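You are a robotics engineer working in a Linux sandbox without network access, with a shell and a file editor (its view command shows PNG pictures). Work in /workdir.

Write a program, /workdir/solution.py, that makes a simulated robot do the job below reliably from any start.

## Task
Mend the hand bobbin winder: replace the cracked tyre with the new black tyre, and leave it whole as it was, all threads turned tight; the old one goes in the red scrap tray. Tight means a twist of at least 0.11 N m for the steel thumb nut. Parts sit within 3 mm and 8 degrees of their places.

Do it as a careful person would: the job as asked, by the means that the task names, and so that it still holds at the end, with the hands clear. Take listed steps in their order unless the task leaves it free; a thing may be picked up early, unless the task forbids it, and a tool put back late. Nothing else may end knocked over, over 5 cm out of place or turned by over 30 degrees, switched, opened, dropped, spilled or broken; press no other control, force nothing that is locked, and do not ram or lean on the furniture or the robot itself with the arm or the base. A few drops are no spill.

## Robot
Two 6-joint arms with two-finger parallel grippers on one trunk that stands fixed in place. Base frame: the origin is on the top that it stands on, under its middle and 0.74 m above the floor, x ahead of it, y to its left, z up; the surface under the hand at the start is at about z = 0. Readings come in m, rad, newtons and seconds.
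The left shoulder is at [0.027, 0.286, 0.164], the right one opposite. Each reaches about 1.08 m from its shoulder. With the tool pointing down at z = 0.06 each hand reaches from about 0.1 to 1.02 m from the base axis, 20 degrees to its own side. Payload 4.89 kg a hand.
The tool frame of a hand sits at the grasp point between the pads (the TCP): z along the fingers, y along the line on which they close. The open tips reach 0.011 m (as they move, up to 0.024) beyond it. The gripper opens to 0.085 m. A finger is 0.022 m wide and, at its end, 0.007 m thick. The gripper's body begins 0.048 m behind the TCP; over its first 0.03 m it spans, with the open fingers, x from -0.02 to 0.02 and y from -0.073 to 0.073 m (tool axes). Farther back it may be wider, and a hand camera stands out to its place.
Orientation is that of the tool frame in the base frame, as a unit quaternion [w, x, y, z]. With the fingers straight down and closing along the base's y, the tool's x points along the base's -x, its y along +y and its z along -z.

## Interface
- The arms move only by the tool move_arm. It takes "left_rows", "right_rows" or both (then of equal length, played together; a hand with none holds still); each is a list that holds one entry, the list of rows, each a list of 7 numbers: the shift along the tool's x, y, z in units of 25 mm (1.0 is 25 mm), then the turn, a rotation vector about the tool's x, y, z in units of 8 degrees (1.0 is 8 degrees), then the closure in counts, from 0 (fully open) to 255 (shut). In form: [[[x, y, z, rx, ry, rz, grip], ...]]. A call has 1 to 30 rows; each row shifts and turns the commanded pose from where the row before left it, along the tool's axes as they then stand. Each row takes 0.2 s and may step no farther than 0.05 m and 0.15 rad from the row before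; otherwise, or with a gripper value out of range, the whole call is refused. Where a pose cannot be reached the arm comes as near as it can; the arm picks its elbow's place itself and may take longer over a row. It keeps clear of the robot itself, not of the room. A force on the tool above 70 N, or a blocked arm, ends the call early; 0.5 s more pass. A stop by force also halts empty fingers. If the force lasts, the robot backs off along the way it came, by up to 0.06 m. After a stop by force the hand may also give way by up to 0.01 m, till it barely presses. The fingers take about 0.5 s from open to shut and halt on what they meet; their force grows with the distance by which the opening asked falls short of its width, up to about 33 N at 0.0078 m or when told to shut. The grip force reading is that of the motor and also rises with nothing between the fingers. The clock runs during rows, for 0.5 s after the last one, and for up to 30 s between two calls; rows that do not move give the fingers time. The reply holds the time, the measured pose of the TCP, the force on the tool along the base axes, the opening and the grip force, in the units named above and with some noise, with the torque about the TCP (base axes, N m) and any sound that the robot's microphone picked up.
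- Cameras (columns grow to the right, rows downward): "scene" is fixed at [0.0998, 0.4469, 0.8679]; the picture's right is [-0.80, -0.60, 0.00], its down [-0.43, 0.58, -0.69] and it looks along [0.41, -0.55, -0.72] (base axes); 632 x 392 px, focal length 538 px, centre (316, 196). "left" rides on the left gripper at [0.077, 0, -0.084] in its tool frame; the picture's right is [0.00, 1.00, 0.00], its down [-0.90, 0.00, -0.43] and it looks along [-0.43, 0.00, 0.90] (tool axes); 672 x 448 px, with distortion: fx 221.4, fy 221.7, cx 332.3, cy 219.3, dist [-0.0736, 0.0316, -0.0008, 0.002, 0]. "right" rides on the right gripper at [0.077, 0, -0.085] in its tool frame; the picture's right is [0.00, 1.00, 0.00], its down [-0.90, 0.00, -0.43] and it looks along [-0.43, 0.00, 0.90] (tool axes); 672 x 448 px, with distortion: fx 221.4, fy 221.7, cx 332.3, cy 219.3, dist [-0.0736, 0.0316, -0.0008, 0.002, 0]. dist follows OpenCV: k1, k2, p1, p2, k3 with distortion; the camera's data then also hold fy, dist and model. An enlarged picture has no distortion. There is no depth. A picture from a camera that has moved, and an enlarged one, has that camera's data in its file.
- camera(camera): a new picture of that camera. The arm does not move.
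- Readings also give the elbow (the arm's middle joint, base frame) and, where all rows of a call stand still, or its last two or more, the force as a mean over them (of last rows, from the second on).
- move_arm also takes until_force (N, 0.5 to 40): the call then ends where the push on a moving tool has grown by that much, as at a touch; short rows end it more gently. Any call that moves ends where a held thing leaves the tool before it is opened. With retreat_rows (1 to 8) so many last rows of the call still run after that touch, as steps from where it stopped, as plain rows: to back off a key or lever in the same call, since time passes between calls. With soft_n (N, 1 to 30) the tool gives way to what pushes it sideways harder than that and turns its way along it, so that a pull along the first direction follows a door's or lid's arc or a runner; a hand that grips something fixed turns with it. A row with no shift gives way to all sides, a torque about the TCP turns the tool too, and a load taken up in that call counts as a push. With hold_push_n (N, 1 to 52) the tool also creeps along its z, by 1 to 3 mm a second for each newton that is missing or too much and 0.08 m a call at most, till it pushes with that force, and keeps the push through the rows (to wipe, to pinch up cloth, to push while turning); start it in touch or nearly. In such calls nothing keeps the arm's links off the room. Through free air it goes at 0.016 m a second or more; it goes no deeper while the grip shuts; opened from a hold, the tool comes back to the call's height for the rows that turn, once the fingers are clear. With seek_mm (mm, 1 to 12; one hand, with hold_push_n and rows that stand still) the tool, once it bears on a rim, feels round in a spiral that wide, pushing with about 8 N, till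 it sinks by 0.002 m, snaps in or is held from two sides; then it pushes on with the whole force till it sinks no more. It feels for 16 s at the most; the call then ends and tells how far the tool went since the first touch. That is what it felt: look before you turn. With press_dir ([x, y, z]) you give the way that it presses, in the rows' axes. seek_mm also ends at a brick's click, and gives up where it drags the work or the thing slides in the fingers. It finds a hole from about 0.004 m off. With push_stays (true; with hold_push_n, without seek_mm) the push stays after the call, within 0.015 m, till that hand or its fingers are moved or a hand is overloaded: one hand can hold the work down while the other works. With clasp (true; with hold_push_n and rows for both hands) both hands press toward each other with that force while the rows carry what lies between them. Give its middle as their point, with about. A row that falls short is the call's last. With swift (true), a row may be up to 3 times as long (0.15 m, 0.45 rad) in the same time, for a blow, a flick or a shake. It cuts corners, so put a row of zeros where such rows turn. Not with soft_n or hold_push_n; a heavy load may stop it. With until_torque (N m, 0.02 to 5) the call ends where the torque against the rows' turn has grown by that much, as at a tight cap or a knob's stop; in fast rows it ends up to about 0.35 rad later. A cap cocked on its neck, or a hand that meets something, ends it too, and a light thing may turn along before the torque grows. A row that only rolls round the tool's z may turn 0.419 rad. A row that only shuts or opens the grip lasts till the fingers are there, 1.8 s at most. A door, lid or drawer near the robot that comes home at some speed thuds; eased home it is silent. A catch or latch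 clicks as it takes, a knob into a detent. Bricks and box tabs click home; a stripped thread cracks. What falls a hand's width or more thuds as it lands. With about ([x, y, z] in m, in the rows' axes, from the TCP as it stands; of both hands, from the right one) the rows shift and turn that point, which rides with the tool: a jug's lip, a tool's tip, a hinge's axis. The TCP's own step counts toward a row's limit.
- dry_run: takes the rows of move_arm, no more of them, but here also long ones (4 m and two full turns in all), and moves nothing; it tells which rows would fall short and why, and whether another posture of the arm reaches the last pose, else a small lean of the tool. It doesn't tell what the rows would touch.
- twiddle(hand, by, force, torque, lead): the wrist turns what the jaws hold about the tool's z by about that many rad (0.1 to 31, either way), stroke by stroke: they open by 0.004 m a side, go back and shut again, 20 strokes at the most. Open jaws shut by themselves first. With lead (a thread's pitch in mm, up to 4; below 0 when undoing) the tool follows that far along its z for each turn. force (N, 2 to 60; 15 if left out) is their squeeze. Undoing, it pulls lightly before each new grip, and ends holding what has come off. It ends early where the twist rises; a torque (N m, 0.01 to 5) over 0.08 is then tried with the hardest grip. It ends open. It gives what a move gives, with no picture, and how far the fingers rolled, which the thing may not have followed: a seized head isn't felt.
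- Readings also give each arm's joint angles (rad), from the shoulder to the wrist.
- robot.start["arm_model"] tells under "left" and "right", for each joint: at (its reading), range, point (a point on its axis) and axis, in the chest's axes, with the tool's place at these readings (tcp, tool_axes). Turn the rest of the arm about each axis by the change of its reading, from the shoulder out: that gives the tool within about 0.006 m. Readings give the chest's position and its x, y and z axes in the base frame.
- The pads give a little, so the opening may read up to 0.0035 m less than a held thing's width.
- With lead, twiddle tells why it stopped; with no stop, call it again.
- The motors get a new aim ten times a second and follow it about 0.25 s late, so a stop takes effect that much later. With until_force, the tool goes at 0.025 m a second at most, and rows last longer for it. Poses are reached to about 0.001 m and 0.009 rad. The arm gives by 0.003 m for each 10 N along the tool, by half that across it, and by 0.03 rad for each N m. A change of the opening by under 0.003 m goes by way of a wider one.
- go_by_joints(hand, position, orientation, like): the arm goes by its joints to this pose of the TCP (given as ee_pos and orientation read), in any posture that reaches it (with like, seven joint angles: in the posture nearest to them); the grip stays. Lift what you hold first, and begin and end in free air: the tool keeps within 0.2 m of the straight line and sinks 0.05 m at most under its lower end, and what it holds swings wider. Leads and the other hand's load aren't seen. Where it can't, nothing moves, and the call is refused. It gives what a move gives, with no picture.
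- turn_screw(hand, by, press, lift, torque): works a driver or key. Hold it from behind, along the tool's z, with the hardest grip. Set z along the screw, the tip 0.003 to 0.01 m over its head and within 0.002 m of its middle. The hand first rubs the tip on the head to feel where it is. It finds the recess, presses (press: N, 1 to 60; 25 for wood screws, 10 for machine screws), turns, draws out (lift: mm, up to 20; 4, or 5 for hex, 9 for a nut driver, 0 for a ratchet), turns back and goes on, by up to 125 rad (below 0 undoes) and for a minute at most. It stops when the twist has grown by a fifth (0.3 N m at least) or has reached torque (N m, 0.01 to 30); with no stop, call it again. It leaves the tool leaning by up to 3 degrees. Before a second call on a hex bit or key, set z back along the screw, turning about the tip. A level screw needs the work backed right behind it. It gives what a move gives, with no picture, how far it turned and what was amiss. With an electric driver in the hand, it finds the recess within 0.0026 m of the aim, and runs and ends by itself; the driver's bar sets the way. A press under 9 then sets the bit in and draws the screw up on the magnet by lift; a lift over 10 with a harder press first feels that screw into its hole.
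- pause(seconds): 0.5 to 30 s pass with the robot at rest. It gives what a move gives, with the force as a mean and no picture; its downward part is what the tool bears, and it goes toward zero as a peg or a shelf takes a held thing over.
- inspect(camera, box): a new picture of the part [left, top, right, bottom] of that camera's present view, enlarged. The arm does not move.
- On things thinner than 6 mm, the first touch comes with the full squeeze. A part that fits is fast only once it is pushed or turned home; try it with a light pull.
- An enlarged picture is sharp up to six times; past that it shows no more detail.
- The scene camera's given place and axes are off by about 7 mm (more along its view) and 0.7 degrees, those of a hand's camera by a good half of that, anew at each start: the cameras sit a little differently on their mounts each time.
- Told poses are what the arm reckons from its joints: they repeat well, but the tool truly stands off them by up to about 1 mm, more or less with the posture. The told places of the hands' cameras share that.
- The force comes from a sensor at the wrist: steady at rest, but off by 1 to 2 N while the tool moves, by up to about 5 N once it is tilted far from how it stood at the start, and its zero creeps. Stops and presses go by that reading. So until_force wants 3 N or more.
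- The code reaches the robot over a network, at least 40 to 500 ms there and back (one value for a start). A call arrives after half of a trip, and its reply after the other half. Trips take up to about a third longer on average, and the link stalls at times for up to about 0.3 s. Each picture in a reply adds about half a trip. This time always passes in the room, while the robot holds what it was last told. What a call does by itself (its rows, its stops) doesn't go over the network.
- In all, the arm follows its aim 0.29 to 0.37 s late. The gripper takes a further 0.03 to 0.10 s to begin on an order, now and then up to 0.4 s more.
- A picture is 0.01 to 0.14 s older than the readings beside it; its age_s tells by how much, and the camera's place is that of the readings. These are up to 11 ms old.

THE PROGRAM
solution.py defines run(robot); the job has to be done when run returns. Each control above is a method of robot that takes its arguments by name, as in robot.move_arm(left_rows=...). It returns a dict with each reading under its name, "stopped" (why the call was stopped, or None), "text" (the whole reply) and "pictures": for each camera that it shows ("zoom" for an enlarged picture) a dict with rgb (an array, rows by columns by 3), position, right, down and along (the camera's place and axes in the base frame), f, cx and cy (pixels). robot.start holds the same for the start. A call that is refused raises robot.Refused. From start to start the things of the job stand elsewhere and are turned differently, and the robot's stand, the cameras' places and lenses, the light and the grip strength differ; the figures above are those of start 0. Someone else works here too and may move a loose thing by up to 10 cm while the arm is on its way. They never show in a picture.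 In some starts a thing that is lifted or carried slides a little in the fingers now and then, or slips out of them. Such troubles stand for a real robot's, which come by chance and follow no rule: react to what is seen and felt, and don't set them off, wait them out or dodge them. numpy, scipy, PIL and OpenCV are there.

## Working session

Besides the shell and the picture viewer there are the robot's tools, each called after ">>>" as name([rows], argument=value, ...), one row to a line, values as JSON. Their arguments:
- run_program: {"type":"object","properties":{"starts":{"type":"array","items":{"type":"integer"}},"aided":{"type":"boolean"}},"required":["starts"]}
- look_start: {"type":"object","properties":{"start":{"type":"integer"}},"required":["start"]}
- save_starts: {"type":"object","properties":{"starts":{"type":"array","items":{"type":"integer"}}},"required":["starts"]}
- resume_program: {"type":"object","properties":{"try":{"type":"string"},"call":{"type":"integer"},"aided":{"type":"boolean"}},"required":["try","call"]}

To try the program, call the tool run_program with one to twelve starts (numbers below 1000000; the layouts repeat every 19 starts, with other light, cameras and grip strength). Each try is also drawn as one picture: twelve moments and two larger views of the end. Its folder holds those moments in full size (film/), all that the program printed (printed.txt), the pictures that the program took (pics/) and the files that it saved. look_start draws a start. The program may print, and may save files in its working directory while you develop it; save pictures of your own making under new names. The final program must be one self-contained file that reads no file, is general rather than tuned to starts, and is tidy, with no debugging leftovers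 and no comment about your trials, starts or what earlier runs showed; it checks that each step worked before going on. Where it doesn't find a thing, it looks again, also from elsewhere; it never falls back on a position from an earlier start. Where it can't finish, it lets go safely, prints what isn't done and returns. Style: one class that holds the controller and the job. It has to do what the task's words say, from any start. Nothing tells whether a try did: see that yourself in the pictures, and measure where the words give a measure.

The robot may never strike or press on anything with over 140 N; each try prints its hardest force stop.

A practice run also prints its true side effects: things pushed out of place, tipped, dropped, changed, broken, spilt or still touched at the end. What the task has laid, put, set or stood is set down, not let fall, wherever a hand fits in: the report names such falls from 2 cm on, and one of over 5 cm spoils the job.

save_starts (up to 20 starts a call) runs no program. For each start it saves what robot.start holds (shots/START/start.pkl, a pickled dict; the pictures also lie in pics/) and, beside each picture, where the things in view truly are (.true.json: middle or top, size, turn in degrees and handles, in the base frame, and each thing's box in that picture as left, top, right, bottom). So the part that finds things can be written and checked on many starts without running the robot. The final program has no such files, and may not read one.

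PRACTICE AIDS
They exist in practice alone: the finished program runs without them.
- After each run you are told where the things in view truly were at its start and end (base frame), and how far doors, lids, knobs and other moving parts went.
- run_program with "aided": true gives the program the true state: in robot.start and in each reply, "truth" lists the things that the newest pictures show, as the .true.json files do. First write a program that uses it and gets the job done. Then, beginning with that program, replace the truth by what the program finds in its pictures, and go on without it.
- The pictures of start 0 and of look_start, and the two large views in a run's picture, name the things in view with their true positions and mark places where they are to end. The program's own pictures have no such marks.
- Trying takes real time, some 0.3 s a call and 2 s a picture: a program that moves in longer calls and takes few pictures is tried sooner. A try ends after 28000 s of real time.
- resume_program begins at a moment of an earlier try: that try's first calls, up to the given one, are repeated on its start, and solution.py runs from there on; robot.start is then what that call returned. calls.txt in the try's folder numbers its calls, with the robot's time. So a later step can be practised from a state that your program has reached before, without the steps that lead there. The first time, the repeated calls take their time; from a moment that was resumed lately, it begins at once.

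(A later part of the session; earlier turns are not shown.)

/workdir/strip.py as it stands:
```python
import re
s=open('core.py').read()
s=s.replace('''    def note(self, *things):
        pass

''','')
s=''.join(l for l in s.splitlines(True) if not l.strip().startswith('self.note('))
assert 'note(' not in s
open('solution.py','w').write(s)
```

```bash
cd /workdir; ls; wc -l core.py solution.py; cat build.sh; sed -n 1,260p solution.py
```

```text
D.pkl
build.sh
core.py
core_v2.py
core_v3.py
core_v4.py
core_v5.py
dat.py
devtail.py
drops.txt
e10.py
exp1.py
exp11.py
exp12.py
exp13.py
exp2.py
exp3.py
exp4.py
exp5.py
exp6.py
exp7.py
exp8.py
exp9.py
gp.py
lib0.py
lies.pkl
lies.py
mkres.py
mont.py
mounts.pkl
nutcases.pkl
odd.py
ov.py
pics
runs
shots
solution.py
sp.pkl
start0
strip.py
t1.py
t10.py
t11.py
t12.pkl
t12.py
t13.py
t14.py
t15.py
t16.py
t17.pkl
t17.py
t18.py
t19.py
t2.py
t20.py
t21.py
t22.py
t23.py
t24.py
t25.py
t26.py
t27.py
t28.py
t29.py
t3.py
t30.py
t31.py
t32.py
t33.py
t34.py
t35.py
t36.py
t37.py
t38.py
t4.py
t5.py
t6.py
t7.py
t8.py
t9.py
vis.py
  1205 core.py
  1186 solution.py
  2391 total
#!/bin/sh
# build.sh dev [inject] | final
cd /workdir
if [ "$1" = final ]; then python3 strip.py; else cat core.py devtail.py | sed "s/^INJECT = 0.0/INJECT = ${2:-0.0}/; s/^DISTURB = 0.0/DISTURB = ${3:-0.0}/" > solution.py; fi
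python3 -c "import ast;ast.parse(open('solution.py').read())" && wc -l solution.py
"""Mend the hand bobbin winder: swap its cracked tyre for the new black one.

The right hand does the work and sees with its own camera; the left one waits aside.
All parts are rings, and are found by fitting their round edges to enlarged pictures.
A part's place is that of the middle of its top; for a tilted part, where that would be
if it were turned level about its middle.
"""
from collections import namedtuple
from contextlib import suppress
from functools import lru_cache
from types import SimpleNamespace

import cv2
import numpy as np
from scipy.optimize import least_squares
from scipy.spatial.transform import Rotation

MM = 0.001
UP = np.array([0.0, 0.0, 1.0])

# width, height: the part's size.  thickness: height of its widest portion.
# seat: depth of its top under the tight nut's top.  bore: radius of its hole.
# hold: how far beyond the TCP its top lies in the fingers.
# tint: log(red / green) and log(blue / green) of its top.
# edges: arcs round its axis as (radius in mm, depth under the top in mm,
# first and last angle in degrees with 0 toward the camera, weight).
Part = namedtuple("Part", "name width height thickness seat bore hold tint mottled edges")
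NEUTRAL, TEAL, BRASS = (-0.04, 0.06), (-0.35, 0.06), (0.0, -0.3)
TINTS = (NEUTRAL, TEAL, BRASS, (0.4, 0.03), (-0.2, -0.06))  # the last two are the winder's
NUT = Part("thumb nut", *np.array([23.6, 14, 10, 0, 2.7, 14]) * MM, NEUTRAL, False,
           ((2.73, 0.0, 0, 360, 1.2), (10.9, 0.0, 0, 360, 1.0),
            (11.6, 1.1, -100, 100, 0.4), (11.6, 9.0, -70, 70, 0.3)))
BOBBIN = Part("bobbin", *np.array([20.3, 11.5, 11.5, 14.5, 3.6, 14.5]) * MM, TEAL, False,
              ((10.1, 0.0, 0, 360, 1.0), (3.6, 0.0, 0, 360, 0.6),
               (3.05, 0.5, 0, 360, 0.4), (10.15, 11.5, -75, 75, 0.5)))
FLANGE = Part("flange", *np.array([25.5, 8, 8, 26, 4.1, 17]) * MM, BRASS, False,
              ((12.4, 0.0, 0, 360, 1.0), (4.1, 0.0, 0, 360, 0.8),
               (13.0, 0.6, -90, 90, 0.4), (13.0, 7.4, -75, 75, 0.5)))
OLD_TYRE = Part("cracked tyre", *np.array([31.5, 10, 10, 35, 9, 15]) * MM, NEUTRAL, True,
                ((16.0, 0.8, 90, 270, 1.0), (16.0, 9.2, -75, 75, 1.0),
                 (8.0, 1.0, -80, 80, 0.4), (9.0, 0.0, 0, 360, 0.3)))
NEW_TYRE = OLD_TYRE._replace(name="new tyre", mottled=False)
# The pulley is held by its hub. It is meant to stay on, but a cocked tyre can take it along.
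PULLEY = Part("pulley", *np.array([14.5, 15, 11, 34.2, 3.1, 14.5]) * MM, BRASS, False,
              ((7.0, 0.2, -140, 140, 0.8), (3.05, 0.2, -110, 110, 0.3),
               (13.0, 11.3, -110, 110, 0.7)))

# The nut alone has two different faces: these are its edges when it lies anyhow.
FLUTES = tuple((12.0, (2.0, 8.0), angle, angle, 0.1) for angle in range(-56, 57, 16))
NUT_OVER = ((2.75, 0.0, 0, 360, 0.7), (11.0, 0.0, 0, 360, 0.3),
            (12.0, 0.8, 0, 360, 0.7), (12.0, 9.5, -75, 75, 0.4), *FLUTES)
NUT_UNDER = ((3.0, -3.5, 0, 360, 0.7), (7.0, -4.0, 0, 360, 0.5), (7.0, 0.0, -80, 80, 0.3),
             (11.8, 0.5, 0, 360, 0.8), (12.0, 9.5, -75, 75, 0.4), *FLUTES,
             (7.0, (-4.0, 0.0), -88, -88, 0.08), (7.0, (-4.0, 0.0), 88, 88, 0.08))

# What stays on the winder; depths count from the tight nut's top.
TIP_EDGES = ((1.5, 3.0, 0, 360, 0.5), (2.5, 4.0, 90, 270, 0.4))
FOOT_EDGES = ((6.5, 51.3, -130, 130, 1.0), (3.0, (40, 50), -88, -88, 0.2), (3.0, (40, 50), 88, 88, 0.2))
TIP_DEPTH = 3 * MM
# Pulley, spindle, axle cap and crank knob as (way from the spindle, depth, radius).
FIXTURES = np.array([(0, 45, 13), (0, 3, 5), (66, 15, 12), (99, 7, 10)]) * MM
NUT_OVER_BOARD = 70.5 * MM
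NUT_RISE = 6 * MM            # from tight to where the nut leaves its thread
PITCH = 0.8                  # mm
TIGHT = 0.2                  # N m; well over the twist asked for, well under what strips
WHEEL_RADIUS = 50 * MM
WHEEL_TO_SPINDLE = 66.3 * MM
BASE_SIZE, WHEEL_OFF_MIDDLE = (0.19, 0.115), 0.03
TRAY_SIZE = (0.11, 0.09)
BOARD_THICKNESS = 9 * MM
BASE_TOP, WHEEL_DISH, TRAY_FLOOR, TRAY_RIM = 18 * MM, 33 * MM, 4 * MM, 22 * MM  # over the board
LEAFLET_SLOPE = 1.35         # it leans back from the board's far edge

FINGER_REACH = 23.8 * MM     # of the shut fingers beyond the TCP
FINGER_WIDTH = 22 * MM
UPPER_ARM, FOREARM, WRIST_LINK, HAND_LENGTH = 0.425, 0.392, 0.1, 0.242
WRIST_OFFSET = 0.134         # how far the hand hangs to the left of the arm's plane
ELBOW_ROOM = 0.555           # right of the board's middle; beyond that comes the wall
WRIST_ROOM = 0.16            # from the wrist's joints down to the leaflet
LEANS = (0.0, 0.27, -0.27, 0.55, -0.55, 0.8)  # a negative lean lowers the camera
SLIDES = (0.0, -6 * MM, 6 * MM)  # of the pads' middle from a part's, to get at one in a corner
PLAY = 10 * MM               # how much wider than a part the fingers open to go round it
SHUT, WIDE = 255, 0.09       # a closure, and a gap that opens the fingers fully
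CARRY = 35 * MM              # height of the TCP over the nut when the hand travels
LEFT_REST = (np.array([0.42, 0.15, 0.85]), -0.4, -1.5)  # keeps its shoulder clear of the board
SURVEY_HEIGHT, SURVEY_LEAN = 0.38, 0.12
SURVEY_PLACES = ((0.33, -0.08), (0.33, 0.1), (0.35, -0.25), (0.45, -0.08))

# Charts are rasters of the table seen from above: rows run along x, columns along y.
CELL = 2 * MM
CHART_CORNER = np.array([0.0, -0.8])
CHART_SHAPE = (400, 800)
CHART_POINTS = np.stack(np.indices(CHART_SHAPE), -1) * CELL + CHART_CORNER

# Least edge support: of a thing that is there, of one that surely lies flat, of a fitted pose.
SEEN, FLAT, POSED = 0.22, 0.47, 0.28
TRIES = 5
KNOCKS = 3                   # so many hard stops end the work


def unit(vector):
    return vector / np.linalg.norm(vector)


def heading(angle):
    return np.array([np.cos(angle), np.sin(angle), 0.0])


def wrap(angle, near=0.0):
    return near + (angle - near + np.pi) % (2 * np.pi) - np.pi


def at_height(point, z):
    return np.array([point[0], point[1], z])


def grid(*lines):
    return np.stack(np.meshgrid(*lines), -1).reshape(-1, len(lines))


def square(reach, step):
    """Level offsets that fill a square."""
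    line = np.arange(-round(reach / step), round(reach / step) + 1) * step
    return grid(line, line, [0.0])


# ---- The hand's geometry

def hand_axes(yaw, lean=0.0):
    """The tool's axes: fingers down, its camera looking along the yaw, its tips leant back."""
    return Rotation.from_euler("ZY", [yaw, lean]).as_matrix() @ np.diag([-1.0, 1.0, -1.0])


@lru_cache
def hand_points(span):
    """Points on the body, wrist and camera of the hand, and on its fingers as they shut to a span."""
    finger = np.vstack([grid(np.linspace(-11, 11, 4), np.arange(2, back, 5) + span / 2 / MM, [z])
                        for back, z in ((13, 22), (23, 5), (28, -12))])
    return np.vstack([finger, finger * (1, -1, 1), grid((-20, 20), range(-72, 73, 12), [-48]),
                      grid((-45, 45), range(-36, 37, 12), (-85, -130, -220)),
                      grid([100], range(-24, 25, 12), [-75])]) * MM


def sag(part, axis):
    """How much farther a tilted part reaches down from its middle than a level one."""
    return part.width / 2 * np.hypot(axis[0], axis[1]) + part.thickness / 2 * (abs(axis[2]) - 1)


def grasp_point(part, top, axis, yaw, lean, slide=0.0):
    """Where the TCP stands when the fingers hold a part, their lower corners off the floor."""
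    corner = max(FINGER_WIDTH / 2 * abs(np.sin(lean)) - sag(part, axis), 0.0)
    tips = top - (FINGER_REACH - part.hold) * UP + corner * (UP - np.sign(lean) * heading(yaw))
    return tips - FINGER_REACH * hand_axes(yaw, lean)[:, 2] + slide * heading(yaw)


def grasp_kind(part, axis, yaw, lean):
    """A grasp's awkwardness, the fingers' span in it, and the lean that then levels the part.

    It goes across the rim, or else across the faces, which only serves to move the part.
    """
    tilt = np.arctan2(axis @ heading(yaw), axis[2])
    askew = (axis @ heading(yaw + np.pi / 2)) ** 2
    if askew < 0.5:
        return 2 * askew + 0.3 * abs(lean - tilt), part.width, lean - tilt
    return 2.5 - 2 * askew + 0.3 * abs(lean), part.height, lean


# ---- Fitting edges to pictures

def project(view, points):
    ray = (points - view.eye) @ view.axes
    depth = np.maximum(ray[..., 2], MM)
    x, y = ray[..., 0] / depth, ray[..., 1] / depth
    if view.dist is not None:
        k1, k2, p1, p2, k3 = view.dist
        r2 = x * x + y * y
        gain = 1 + r2 * (k1 + r2 * (k2 + r2 * k3))
        x, y = (x * gain + 2 * p1 * x * y + p2 * (r2 + 2 * x * x),
                y * gain + p1 * (r2 + 2 * y * y) + 2 * p2 * x * y)
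    return np.stack([view.fx * x + view.cx, view.fy * y + view.cy], -1)


def pixels_per_metre(view, point):
    return view.fx / max((point - view.eye) @ view.axes[:, 2], 0.03)


def sample(view, image, points):
    """The image's values at a two-dimensional array of points in the room."""
    return cv2.remap(image, project(view, points).astype(np.float32), None, cv2.INTER_LINEAR)


def edge_tensor(view, blur):
    """Direction of the picture's colour edges, scaled so that faint ones count too."""
    sigma = round(max(blur, 0.8), 1)
    if sigma not in view.tensors:
        smooth = cv2.GaussianBlur(view.colour, (0, 0), sigma)
        gx = cv2.Sobel(smooth, -1, 1, 0, scale=sigma / 8)
        gy = cv2.Sobel(smooth, -1, 0, 1, scale=sigma / 8)
        tensor = np.dstack([(gx * gx).mean(2), (gx * gy).mean(2), (gy * gy).mean(2)])
        disc = cv2.getStructuringElement(cv2.MORPH_ELLIPSE, (2 * int(2 * sigma) + 1,) * 2)
        peak = cv2.dilate(np.sqrt(tensor[..., 0] + tensor[..., 2]), disc)
        peak = cv2.GaussianBlur(peak, (0, 0), sigma)
        view.tensors[sigma] = tensor / ((peak + 0.03) ** 2)[..., None]
    return view.tensors[sigma]


def lowered(edges, depth):
    return tuple((r, d + depth / MM, *rest) for r, d, *rest in edges)


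def outline(edges, axis, to_eye):
    """Points along the edges (from the middle of the top), their tangents and weights.

    An edge with two depths and one angle is the straight side of a drum.
    """
    front = unit(to_eye - axis * (to_eye @ axis))
    side = np.cross(axis, front)
    points, tangents, weights = [], [], []
    for radius, depth, first, last, weight in edges:
        count = max(int((last - first) / 7.5), 6)
        share = (np.arange(count)[:, None] + 0.5) / count
        angle = np.radians(first + share * (last - first))
        cos, sin = np.cos(angle), np.sin(angle)
        depths = depth if first < last else depth[0] + share * (depth[1] - depth[0])
        points.append((radius * (cos * front + sin * side) - depths * axis) * MM)
        tangents.append(cos * side - sin * front if first < last else np.tile(axis, (count, 1)))
        weights.append(np.full(count, weight / count))
    return np.vstack(points), np.vstack(tangents), np.concatenate(weights)


def support(view, edges, tops, blur=0.2 * MM, axis=UP):
    """How well the picture bears out these edges (1 at best) for each of some nearby places."""
    tops = np.atleast_2d(tops)
    middle = tops.mean(0)
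    points, tangents, weights = outline(edges, axis, view.eye - middle)
    run = project(view, middle + points + tangents * 0.1 * MM) - project(view, middle + points)
    length = np.linalg.norm(run, axis=1) + 1e-9
    u, v = np.float32(run / length[:, None]).T
    tensor = sample(view, edge_tensor(view, blur * pixels_per_metre(view, middle)),
                    tops[:, None] + points)
    across = tensor[..., 0] * (v * v) - tensor[..., 1] * (2 * u * v) + tensor[..., 2] * (u * u)
    along = tensor[..., 0] + tensor[..., 2] - across
    strength = np.sqrt(np.maximum(across, 0)) - np.sqrt(np.maximum(along, 0))
    return strength @ (weights * length) / (weights @ length)


def fit(view, edges, guess, reach, depth=0.0, axis=UP):
    """The place near the guess (so far sideways, so far along the view) that fits best."""
    top = guess
    stages = ((reach, 0.6 * MM, depth, 4 * MM, 0.45 * MM),
              (0.9 * MM, 0.15 * MM, min(depth, 4 * MM), MM, 0.2 * MM),
              (0.16 * MM, 0.04 * MM, 0.0, MM, 0.2 * MM))
    for span, step, depth_span, depth_step, blur in stages:
        ray, found = unit(top - view.eye), []
        count = round(depth_span / depth_step)
        for shift in np.arange(-count, count + 1) * depth_step:
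            tops = top + shift * ray + square(span, step)
            scores = support(view, edges, tops, blur, axis)
            found.append((scores.max(), tops[scores.argmax()]))
        score, top = max(found, key=lambda pair: pair[0])
```

```bash
cd /workdir; sed -n 260,720p solution.py
```

```text
        score, top = max(found, key=lambda pair: pair[0])
    return top, score


def pose_support(views, part, middles, axis, blur):
    """How well the views bear out a part with this axis, for each of some nearby middles."""
    sides = tuple((part.width / 2 / MM, (0.5, part.thickness / MM - 0.5), angle, angle, 0.2)
                  for angle in (-88, 88))
    total = 0.0
    for view in views:
        from_top = axis @ (view.eye - middles.mean(0)) > 0
        face = axis if from_top else -axis
        edges = part.edges if part != NUT else NUT_OVER if from_top else NUT_UNDER
        total += support(view, edges + sides, middles + face * part.thickness / 2, blur, face)
    return total / len(views)


def polish(views, part, middle, axis, steps):
    """Climb to the best pose nearby; gives its score, middle and axis."""
    for step in np.repeat(steps, 3) * MM:
        one = unit(np.cross(axis, (0.3, 0.5, 0.1))) * step / (7 * MM)
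        other = np.cross(axis, one)
        middles, found = middle + grid(*[(-step, 0, step)] * 3), []
        for turned in map(unit, axis + np.array([0 * one, one, -one, other, -other])):
            scores = pose_support(views, part, middles, turned, 0.15 * MM + 0.45 * step)
            found.append((scores.max(), middles[scores.argmax()], turned))
        score, middle, axis = max(found, key=lambda pose: pose[0])
    return score, middle, axis


def fit_pose(views, part, guess, reach, vacant):
    """The score, middle and axis of a part that lies anyhow at a vacant place near the guess."""
    heights = np.arange(0.995, -1 if part == NUT else 0, -0.01)
    axes = [z * UP + np.sqrt(1 - z * z) * heading(2.4 * k) for k, z in enumerate(heights)]
    middles, found = guess + square(reach, 1.5 * MM), []
    for view in views[:2]:
        for axis in axes:
            scores = pose_support([view], part, middles, axis, 0.8 * MM)
            for _ in range(2):
                middle = middles[scores.argmax()]
                scores[np.linalg.norm(middles - middle, axis=1) < 8 * MM] = -1
                line = middle + np.arange(-30, 31, 1.5)[:, None] * MM * unit(view.eye - middle)
                in_depth = pose_support(views, part, line, axis, 0.8 * MM)
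                if vacant(line[in_depth.argmax()]):
                    found.append((in_depth.max(), line[in_depth.argmax()], axis))
    found.sort(key=lambda pose: -pose[0])
    found = [polish(views, part, middle, axis, (1, 0.5)) for _, middle, axis in found[:12]]
    _, middle, axis = max((pose for pose in found if vacant(pose[1])),
                          key=lambda pose: pose[0], default=(0.0, guess, UP))
    score, middle, axis = max((polish(views, part, middle, way, (0.5, 0.3)) for way in (axis, -axis)),
                              key=lambda pose: pose[0])
    return score * vacant(middle), middle, -axis if axis[2] < 0 and part != NUT else axis


# ---- Charts

def chart(view, z):
    """The picture's colours laid out on a surface of this height."""
    return sample(view, view.colour, np.dstack([CHART_POINTS, np.full(CHART_SHAPE, z)]))


def cell_of(points):
    cells = np.rint((np.asarray(points)[..., :2] - CHART_CORNER) / CELL).astype(int)
    cells = np.clip(cells, 0, np.array(CHART_SHAPE) - 1)
    return cells[..., 0], cells[..., 1]


def paint_disc(raster, middle, radius, value):
    row, column = cell_of(middle)
    cv2.circle(raster, (int(column), int(row)), round(radius / CELL), float(value), -1)


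def paint_box(raster, middle, angle, size, value):
    along, across = heading(angle) * size[0] / 2, heading(angle + np.pi / 2) * size[1] / 2
    corners = [middle + along + across, middle + along - across,
               middle - along - across, middle - along + across]
    cv2.fillConvexPoly(raster, np.int32(cell_of(corners)[::-1]).T.copy(), float(value))


def boxes(mask):
    """The boxes round a chart's patches, with the share of each that its hull fills."""
    for contour in cv2.findContours(np.uint8(mask), cv2.RETR_EXTERNAL, cv2.CHAIN_APPROX_SIMPLE)[0]:
        hull = cv2.convexHull(contour)
        corners = cv2.boxPoints(cv2.minAreaRect(hull))[:, ::-1] * CELL + CHART_CORNER
        short, long = sorted((corners[1] - corners[0], corners[2] - corners[1]), key=np.linalg.norm)
        size = np.linalg.norm([long, short], axis=1)
        if size[1] > 0.04:
            yield SimpleNamespace(middle=at_height(corners.mean(0), 0.0), size=size,
                                  angle=np.arctan2(long[1], long[0]),
                                  fill=cv2.contourArea(hull) * CELL ** 2 / size.prod())


def offsets(box, points):
    """How far points lie from a box's middle, along it and across it."""
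    sides = np.array([heading(box.angle), heading(box.angle + np.pi / 2)])
    return np.abs((points[..., :2] - box.middle[:2]) @ sides[:, :2].T)


class WinderRepair:
    """Controller and job. A step that cannot be done raises RuntimeError."""

    def __init__(self, robot):
        self.robot = robot
        self.reading = robot.start
        self.closure = {"left": 0, "right": 0}
        self.grasp = None            # the part that the fingers are round, and how it sits there
        self.balked = []             # yaws at which the part in question could not be taken
        self.slide = 0.0             # chosen for the place that the hand last went over
        self.knocks = 0

        picture, (tcp, axes) = robot.start["pictures"]["right"], self.pose()
        self.lens = picture
        self.lens_place = axes.T @ (np.array(picture["position"]) - tcp)
        self.lens_axes = axes.T @ np.array([picture["right"], picture["down"], picture["along"]]).T
        self.mount = np.zeros(6)     # the camera's true shift and turn from where it is told to be
        self.shoulder = (np.array(robot.start["chest position"])
                         + robot.start["arm_model"]["right"]["point"][0])
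        self.white = None            # colour of the plain table, which carries the light's cast

        self.spindle = None          # where the tight nut's top belongs
        self.rise = 0.0              # how far over that it was last felt
        self.facing = None           # direction from the spindle to the wheel
        self.board = self.tray = self.overview = None
        self.stack = [PULLEY, OLD_TYRE, FLANGE, BOBBIN, NUT]
        self.places = {}             # where each loose part was last seen
        self.blocked = []            # places where something stood in a part's way down

    # ---- The arms

    def pose(self, hand="right"):
        w, x, y, z = self.reading[hand + "_orientation"]
        return np.array(self.reading[hand + "_ee_pos"]), Rotation.from_quat([x, y, z, w]).as_matrix()

    @property
    def tcp(self):
        return self.pose()[0]

    def bearing(self, hand="right"):
        """Yaw and lean of the hand; the yaw is counted within the wrist's travel."""
        axes = self.pose(hand)[1]
        yaw = wrap(np.arctan2(-axes[0, 1], axes[1, 1]), self.reading[hand + "_joint angles"][0])
        return yaw, np.arctan2(-axes[:, 2] @ heading(yaw), -axes[2, 2])

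    def rows(self, position, yaw=None, lean=None, step=0.03, hand="right"):
        """Rows for a straight way to a pose."""
        start, axes = self.pose(hand)
        before = np.array(self.bearing(hand))
        after = np.array([before[0] if yaw is None else yaw, before[1] if lean is None else lean])
        count = int(max(np.linalg.norm(position - start) / step,
                        np.linalg.norm(after - before) / 0.14)) + 1
        rows = []
        for share in np.arange(1, count + 1) / count:
            aim = hand_axes(*(before + share * (after - before)))
            shift = axes.T @ (position - start) / count
            turn = Rotation.from_matrix(axes.T @ aim).as_rotvec(degrees=True)
            rows.append([*(shift / 0.025).tolist(), *(turn / 8).tolist(), self.closure[hand]])
            axes = aim
        return rows

    def play(self, rows, hand="right", **options):
        """Play rows; True if nothing stopped them."""
        for first in range(0, len(rows), 30):
            self.reading = self.robot.move_arm(**{hand + "_rows": [rows[first:first + 30]]}, **options)
            reason = self.reading["stopped"] or ""
            if "its limit" in reason or "blocked" in reason:
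                self.knocks += 1
                if self.knocks == KNOCKS:
                    raise RuntimeError("the arm keeps running into something")
            if reason:
                return False
        return True

    def move(self, position, yaw=None, lean=None, step=0.03, hand="right"):
        """Go straight through free air; True if the hand got there."""
        rows = self.rows(position, yaw, lean, step, hand)
        done = self.play(rows + [[0] * 6 + [self.closure[hand]]], hand)
        return done and np.linalg.norm(self.pose(hand)[0] - position) < 4 * MM

    def travel(self, position, yaw, lean=0.0):
        """Go to a pose at a height that clears the winder."""
        height = max(position[2], self.carry_z)
        if self.tcp[2] < self.carry_z - 3 * MM and not self.move(at_height(self.tcp, self.carry_z)):
            return False
        return self.move(at_height(position, height), yaw, lean)

    def settle(self, position):
        """Come down to a place in two moves, the second of which mends the first one's error."""
        return self.move(position + 4 * MM * UP) and self.move(position)

    def feel(self, z, step, force):
        """Go straight up or down to a height, but only as far as a touch; True if it got there."""
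        return self.play(self.rows(at_height(self.tcp, z), step=step), until_force=force)

    def set_fingers(self, closure):
        if closure != self.closure["right"]:
            self.closure["right"] = closure
            self.play([[0] * 6 + [closure]])

    def open_to(self, gap):
        self.set_fingers(int(np.clip(253 - gap / MM * 2.95, 0, SHUT)))
        self.grasp = None

    def holds(self):
        """Whether the shut fingers stand as wide as the part that they went round."""
        return (self.grasp is not None and self.closure["right"] == SHUT
                and -3.5 * MM < self.reading["right_finger_gap"] - self.grasp.span < 2 * MM)

    def wrist_middle(self, point):
        """The yaw at the middle of the wrist's travel when the hand is over a point."""
        way = (point - self.shoulder)[:2]
        return np.arctan2(way[1], way[0]) - np.arcsin(min(WRIST_OFFSET / np.linalg.norm(way), 1.0))

    def work_yaw(self):
        """The yaw that keeps both fingers beside the wheel, the camera away from it if it can."""
        middle = self.wrist_middle(self.spindle)
        yaw = wrap(self.facing, middle)
        return yaw if abs(yaw - middle) < 2.6 else wrap(self.facing + np.pi, middle)

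    def arm_has_room(self, position, yaw, lean):
        """Whether the elbow stays off the wall and the wrist off the leaflet, at and above a pose."""
        fingers = hand_axes(yaw, lean)[:, 2]
        for z in (position[2], self.carry_z):
            wrist = at_height(position, z) - HAND_LENGTH * fingers
            turn = self.wrist_middle(wrist)
            left = heading(turn + np.pi / 2)
            joint = wrist - WRIST_LINK * unit(np.cross(fingers, left))
            joints = np.array([wrist, joint, joint - WRIST_OFFSET * left])
            headroom = joints[:, 2] - LEAFLET_SLOPE * self.behind_board(joints)
            out, up = np.array([heading(turn), UP]) @ (joint - self.shoulder)
            span = np.hypot(out, up)
            bend = (UPPER_ARM ** 2 + span ** 2 - FOREARM ** 2) / (2 * UPPER_ARM * span)
            rise = np.arctan2(up, out) + np.arccos(np.clip(bend, -1, 1))
            y = self.shoulder[1] + UPPER_ARM * np.cos(rise) * np.sin(turn)
            if y < self.board.middle[1] - ELBOW_ROOM or headroom.min() < WRIST_ROOM:
                return False
        return True

    def in_reach(self, position, yaw, lean):
        if not self.arm_has_room(position, yaw, lean):
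            return False
        rows = self.rows(position, yaw, lean, step=1.0)
        return "fall short" not in self.robot.dry_run(right_rows=[rows[:30]])["text"]

    # ---- The camera

    def aim(self, view):
        """Put a view's camera where it truly is."""
        view.eye = view.told_eye + view.told_axes @ self.mount[:3]
        view.axes = view.told_axes @ Rotation.from_rotvec(self.mount[3:]).as_matrix()
        return view

    def view_of(self, picture):
        return self.aim(SimpleNamespace(
            colour=np.log(picture["rgb"].astype(np.float32) + 12), tensors={}, tcp=self.tcp,
            told_eye=np.array(picture["position"]),
            told_axes=np.array([picture["right"], picture["down"], picture["along"]]).T,
            fx=picture["f"], fy=picture.get("fy", picture["f"]), cx=picture["cx"], cy=picture["cy"],
            dist=picture.get("dist")))

    def look(self):
        return self.view_of(self.robot.camera(camera="right")["pictures"]["right"])

    def zoom(self, point, reach):
        """An enlarged view that shows so much round a point."""
        tcp, axes = self.pose()
        view = self.view_of(self.lens)
        view.told_eye, view.told_axes = tcp + axes @ self.lens_place, axes @ self.lens_axes
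        self.aim(view)
        size = np.array(view.colour.shape[1::-1])
        half = np.clip(reach * pixels_per_metre(view, point), 38, size[1] / 2) * size / size[1]
        middle = np.clip(project(view, point), half, size - half)
        box = [int(v) for v in np.concatenate([middle - half, middle + half])]
        return self.view_of(self.robot.inspect(camera="right", box=box)["pictures"]["zoom"])

    def looks_like(self, part, view, centre, axis=UP):
        """Whether the ring at this place has the part's colour and, if level, its pattern."""
        one = unit(np.cross(axis, (0.3, 0.5, 0.1)))
        ways = [np.cos(angle) * one + np.sin(angle) * np.cross(axis, one)
                for angle in np.radians(np.arange(0, 360, 5))]
        points = centre + np.linspace(part.bore + MM, part.width / 2 - 2 * MM, 5)[:, None, None] * ways
        blur = max(0.3 * MM * pixels_per_metre(view, centre), 0.5)
        colour = sample(view, cv2.GaussianBlur(view.colour, (0, 0), blur), points) - self.white
        tint = np.median((colour - colour[..., 1:2])[..., ::2], (0, 1))
        light = colour.mean(2)
        mottled = np.mean(np.abs(light - np.roll(light, 2, 1))) > 0.1
        if part in (OLD_TYRE, NEW_TYRE) and axis[2] == 1 and mottled != part.mottled:
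            return False
        return min(TINTS, key=lambda known: np.linalg.norm(tint - known)) == part.tint

    # ---- The table

    @property
    def board_z(self):
        return self.spindle[2] - NUT_OVER_BOARD

    @property
    def carry_z(self):
        return self.spindle[2] + CARRY

    @property
    def wheel(self):
        return self.spindle + WHEEL_TO_SPINDLE * heading(self.facing)

    def relief(self):
        """A chart of the heights that a part could lie on."""
        heights = np.full(CHART_SHAPE, self.board_z - BOARD_THICKNESS, np.float32)
        paint_box(heights, self.board.middle, self.board.angle, self.board.size, self.board_z)
        for inset, level in ((0.0, TRAY_RIM), (8 * MM, TRAY_FLOOR)):
            paint_box(heights, self.tray.middle, self.tray.angle, np.array(TRAY_SIZE) - inset,
                      self.board_z + level)
        paint_box(heights, self.wheel - WHEEL_OFF_MIDDLE * heading(self.facing), self.facing,
                  BASE_SIZE, self.board_z + BASE_TOP)
        paint_disc(heights, self.wheel, WHEEL_RADIUS, self.board_z + WHEEL_DISH)
        return heights

    def round_things(self, but):
        """Top and radius of each round thing that stands about, but for one part."""
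        return ([(self.spindle + way * heading(self.facing) - depth * UP, radius)
                 for way, depth, radius in FIXTURES]
                + [(self.spindle - part.seat * UP, part.width / 2) for part in self.stack]
                + [(top, part.width / 2) for part, top in self.places.items() if part != but])

    def obstacles(self, but):
        """A chart of the heights of all that stands about, but for one part."""
        heights = self.relief()
        for top, radius in sorted(self.round_things(but), key=lambda thing: thing[0][2]):
            paint_disc(heights, top, radius, top[2])
        return np.maximum(heights, np.float32(LEAFLET_SLOPE * (self.behind_board(CHART_POINTS) - 0.01)))

    def behind_board(self, points):
        return points[..., 0] - self.board.middle[0] - self.board.size[1] / 2

    def beyond_board(self, points):
        """How far points lie outside the board (negative within it)."""
        return (offsets(self.board, points) - self.board.size / 2).max(-1)

    def in_work_area(self, points):
        """Whether points lie where the hand may search without meeting the things round about."""
        return (self.beyond_board(points) < 0.04) & (self.behind_board(points) < -5 * MM)

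    def red_things(self, view, z):
        colour = chart(view, z) - self.white
        red, blue = colour[..., 0] - colour[..., 1], colour[..., 2] - colour[..., 1]
        for least in (0.18, 0.3, 0.12, 0.5):
            mask = np.uint8((red > least) & (np.abs(blue) < 0.2))
            yield from boxes(cv2.morphologyEx(mask, cv2.MORPH_CLOSE, np.ones((3, 3), np.uint8)))

    def spot_tray(self, view):
        for thing in self.red_things(view, self.board_z + TRAY_RIM):
            if thing.fill > 0.92 and np.abs(thing.size - TRAY_SIZE - 0.005).max() < 0.015:
                self.tray = thing
                return True
        return False

    def spot_winder(self, view):
        """Find the red wheel, then the spindle beside it unless the wheel is where it was."""
        nut_z = BOARD_THICKNESS + NUT_OVER_BOARD if self.spindle is None else self.spindle[2]
        for thing in self.red_things(view, nut_z - NUT_OVER_BOARD + WHEEL_DISH):
            if thing.fill > 0.87 or np.abs(thing.size - 2 * WHEEL_RADIUS).max() > 0.012:
                continue
            if self.mount.any() and np.linalg.norm((thing.middle - self.wheel)[:2]) < 0.01:
                return True
            close = self.zoom(at_height(thing.middle, nut_z), 0.095)
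            ways = [heading(angle) for angle in np.radians(np.arange(0, 360, 12))]
            top, score = max((fit(close, self.stack_edges(self.stack),
                                  at_height(thing.middle + WHEEL_TO_SPINDLE * way, nut_z), 9 * MM)
                              for way in ways), key=lambda pair: pair[1])
            if score > 0.8 * SEEN:
                way = thing.middle - top
                self.spindle, self.facing = top, np.arctan2(way[1], way[0])
                return True
        return False

    def spot_board(self, view):
        """The board is the patch that has the colour found round the winder."""
        colour = cv2.GaussianBlur(chart(view, self.board_z), (0, 0), 1)
        hue = colour - colour.mean(2, keepdims=True)
        ring = self.wheel + 0.135 * np.array([heading(a) for a in np.arange(0, 2 * np.pi, 0.05)])
        alike = np.linalg.norm(hue - np.median(hue[cell_of(ring)], 0), axis=2) < 0.025
        alike = cv2.morphologyEx(np.uint8(alike), cv2.MORPH_OPEN, np.ones((7, 7), np.uint8))
        self.board = max(boxes(alike), key=lambda box: box.size.prod(), default=self.board)
        return self.board is not None

    def clear_the_way(self):
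        """Raise both hands, and take the left one out of the right one's way."""
        for hand in ("left", "right"):
            start = self.pose(hand)[0]
            self.move(at_height(start, max(SURVEY_HEIGHT, start[2])), hand=hand)
        if not self.move(*LEFT_REST, hand="left"):
            raise RuntimeError("the left hand did not get aside")

    def survey(self):
        """Find the winder, the board and the tray from high up; gives the view, or None."""
        self.move(at_height(self.tcp, max(self.tcp[2], 0.12)))
        for place in SURVEY_PLACES:
            self.move(at_height(place, SURVEY_HEIGHT), 0.0, SURVEY_LEAN)
            view = self.look()
            self.white = np.median(view.colour, (0, 1))
            if self.spot_winder(view) and self.spot_board(view) and self.spot_tray(view):
                return view
        return None

    def look_round(self):
        self.open_to(WIDE)
        self.overview = self.survey()
        if self.overview is None:
            raise RuntimeError("the winder, its board and the tray were not all found")

    def touch_nut(self):
        """The height of the nut's top as the shut fingers feel it, or None."""
        self.travel(at_height(self.spindle, self.carry_z), self.work_yaw())
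        self.set_fingers(SHUT)
        touched = not self.feel(self.spindle[2] + FINGER_REACH - 8 * MM, MM, 3.5)
        height = self.tcp[2] - FINGER_REACH
        self.move(at_height(self.spindle, self.carry_z))
        return height if touched else None

    def solve_mount(self, views, pixels, height_known):
        """Fit the camera's mount and the nut's place to sightings; gives the worst miss."""
        height = self.spindle[2]

        def misses(values):
            self.mount, nut = values[:6], values[6:]
            seen = [(project(self.aim(view), nut) - pixel) / pixels_per_metre(view, nut)
                    for view, pixel in zip(views, pixels)]
            return np.concatenate([np.ravel(seen) / (0.1 * MM), self.mount[:3] / (4, 4, 8) / MM,
                                   self.mount[3:] / 0.007,
                                   [(nut[2] - height) / ((0.01 if height_known else 2) * MM)]])

        best = least_squares(misses, np.concatenate([self.mount, self.spindle]), x_scale=MM).x
        self.spindle = best[6:]
        return np.abs(misses(best)[:2 * len(views)]).max() * 0.1 * MM

    def calibrate(self):
        """See the nut from several sides and touch it, to learn how the camera truly sits."""
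        for attempt in range(3):
            self.mount = np.zeros(6)
            if attempt:
                self.look_round()
            self.open_to(0.06)
            middle, work = self.wrist_middle(self.spindle), self.work_yaw()
            turn, views, pixels = 1.9 + 0.2 * attempt, [], []
            stands = ((work, 0.1, 0.0), (middle + turn, 0.04, 0.0), (middle - turn, 0.04, 0.0),
                      (work, 0.04, 0.06), (work, 0.04, -0.06), (work, 0.04, 0.0))
            for yaw, height, aside in stands:
                self.move(self.spindle + height * UP + aside * heading(yaw + np.pi / 2), yaw, 0.0)
                view = self.zoom(self.spindle, 0.04)
                top, score = fit(view, NUT.edges, self.spindle, 0.022, 0.016)
                if score > SEEN:
                    views.append(view)
                    pixels.append(project(view, top))
                    self.solve_mount(views, pixels, False)
            height = self.touch_nut() if len(views) == len(stands) else None
            if height is None:
                continue
            self.spindle[2] = height
            self.solve_mount(views, pixels, True)
            pixels = [project(view, fit(view, NUT.edges, self.spindle, 2 * MM)[0]) for view in views]
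            miss = self.solve_mount(views, pixels, True)
            if miss < 0.6 * MM:
                self.spot_board(self.aim(self.overview))
```

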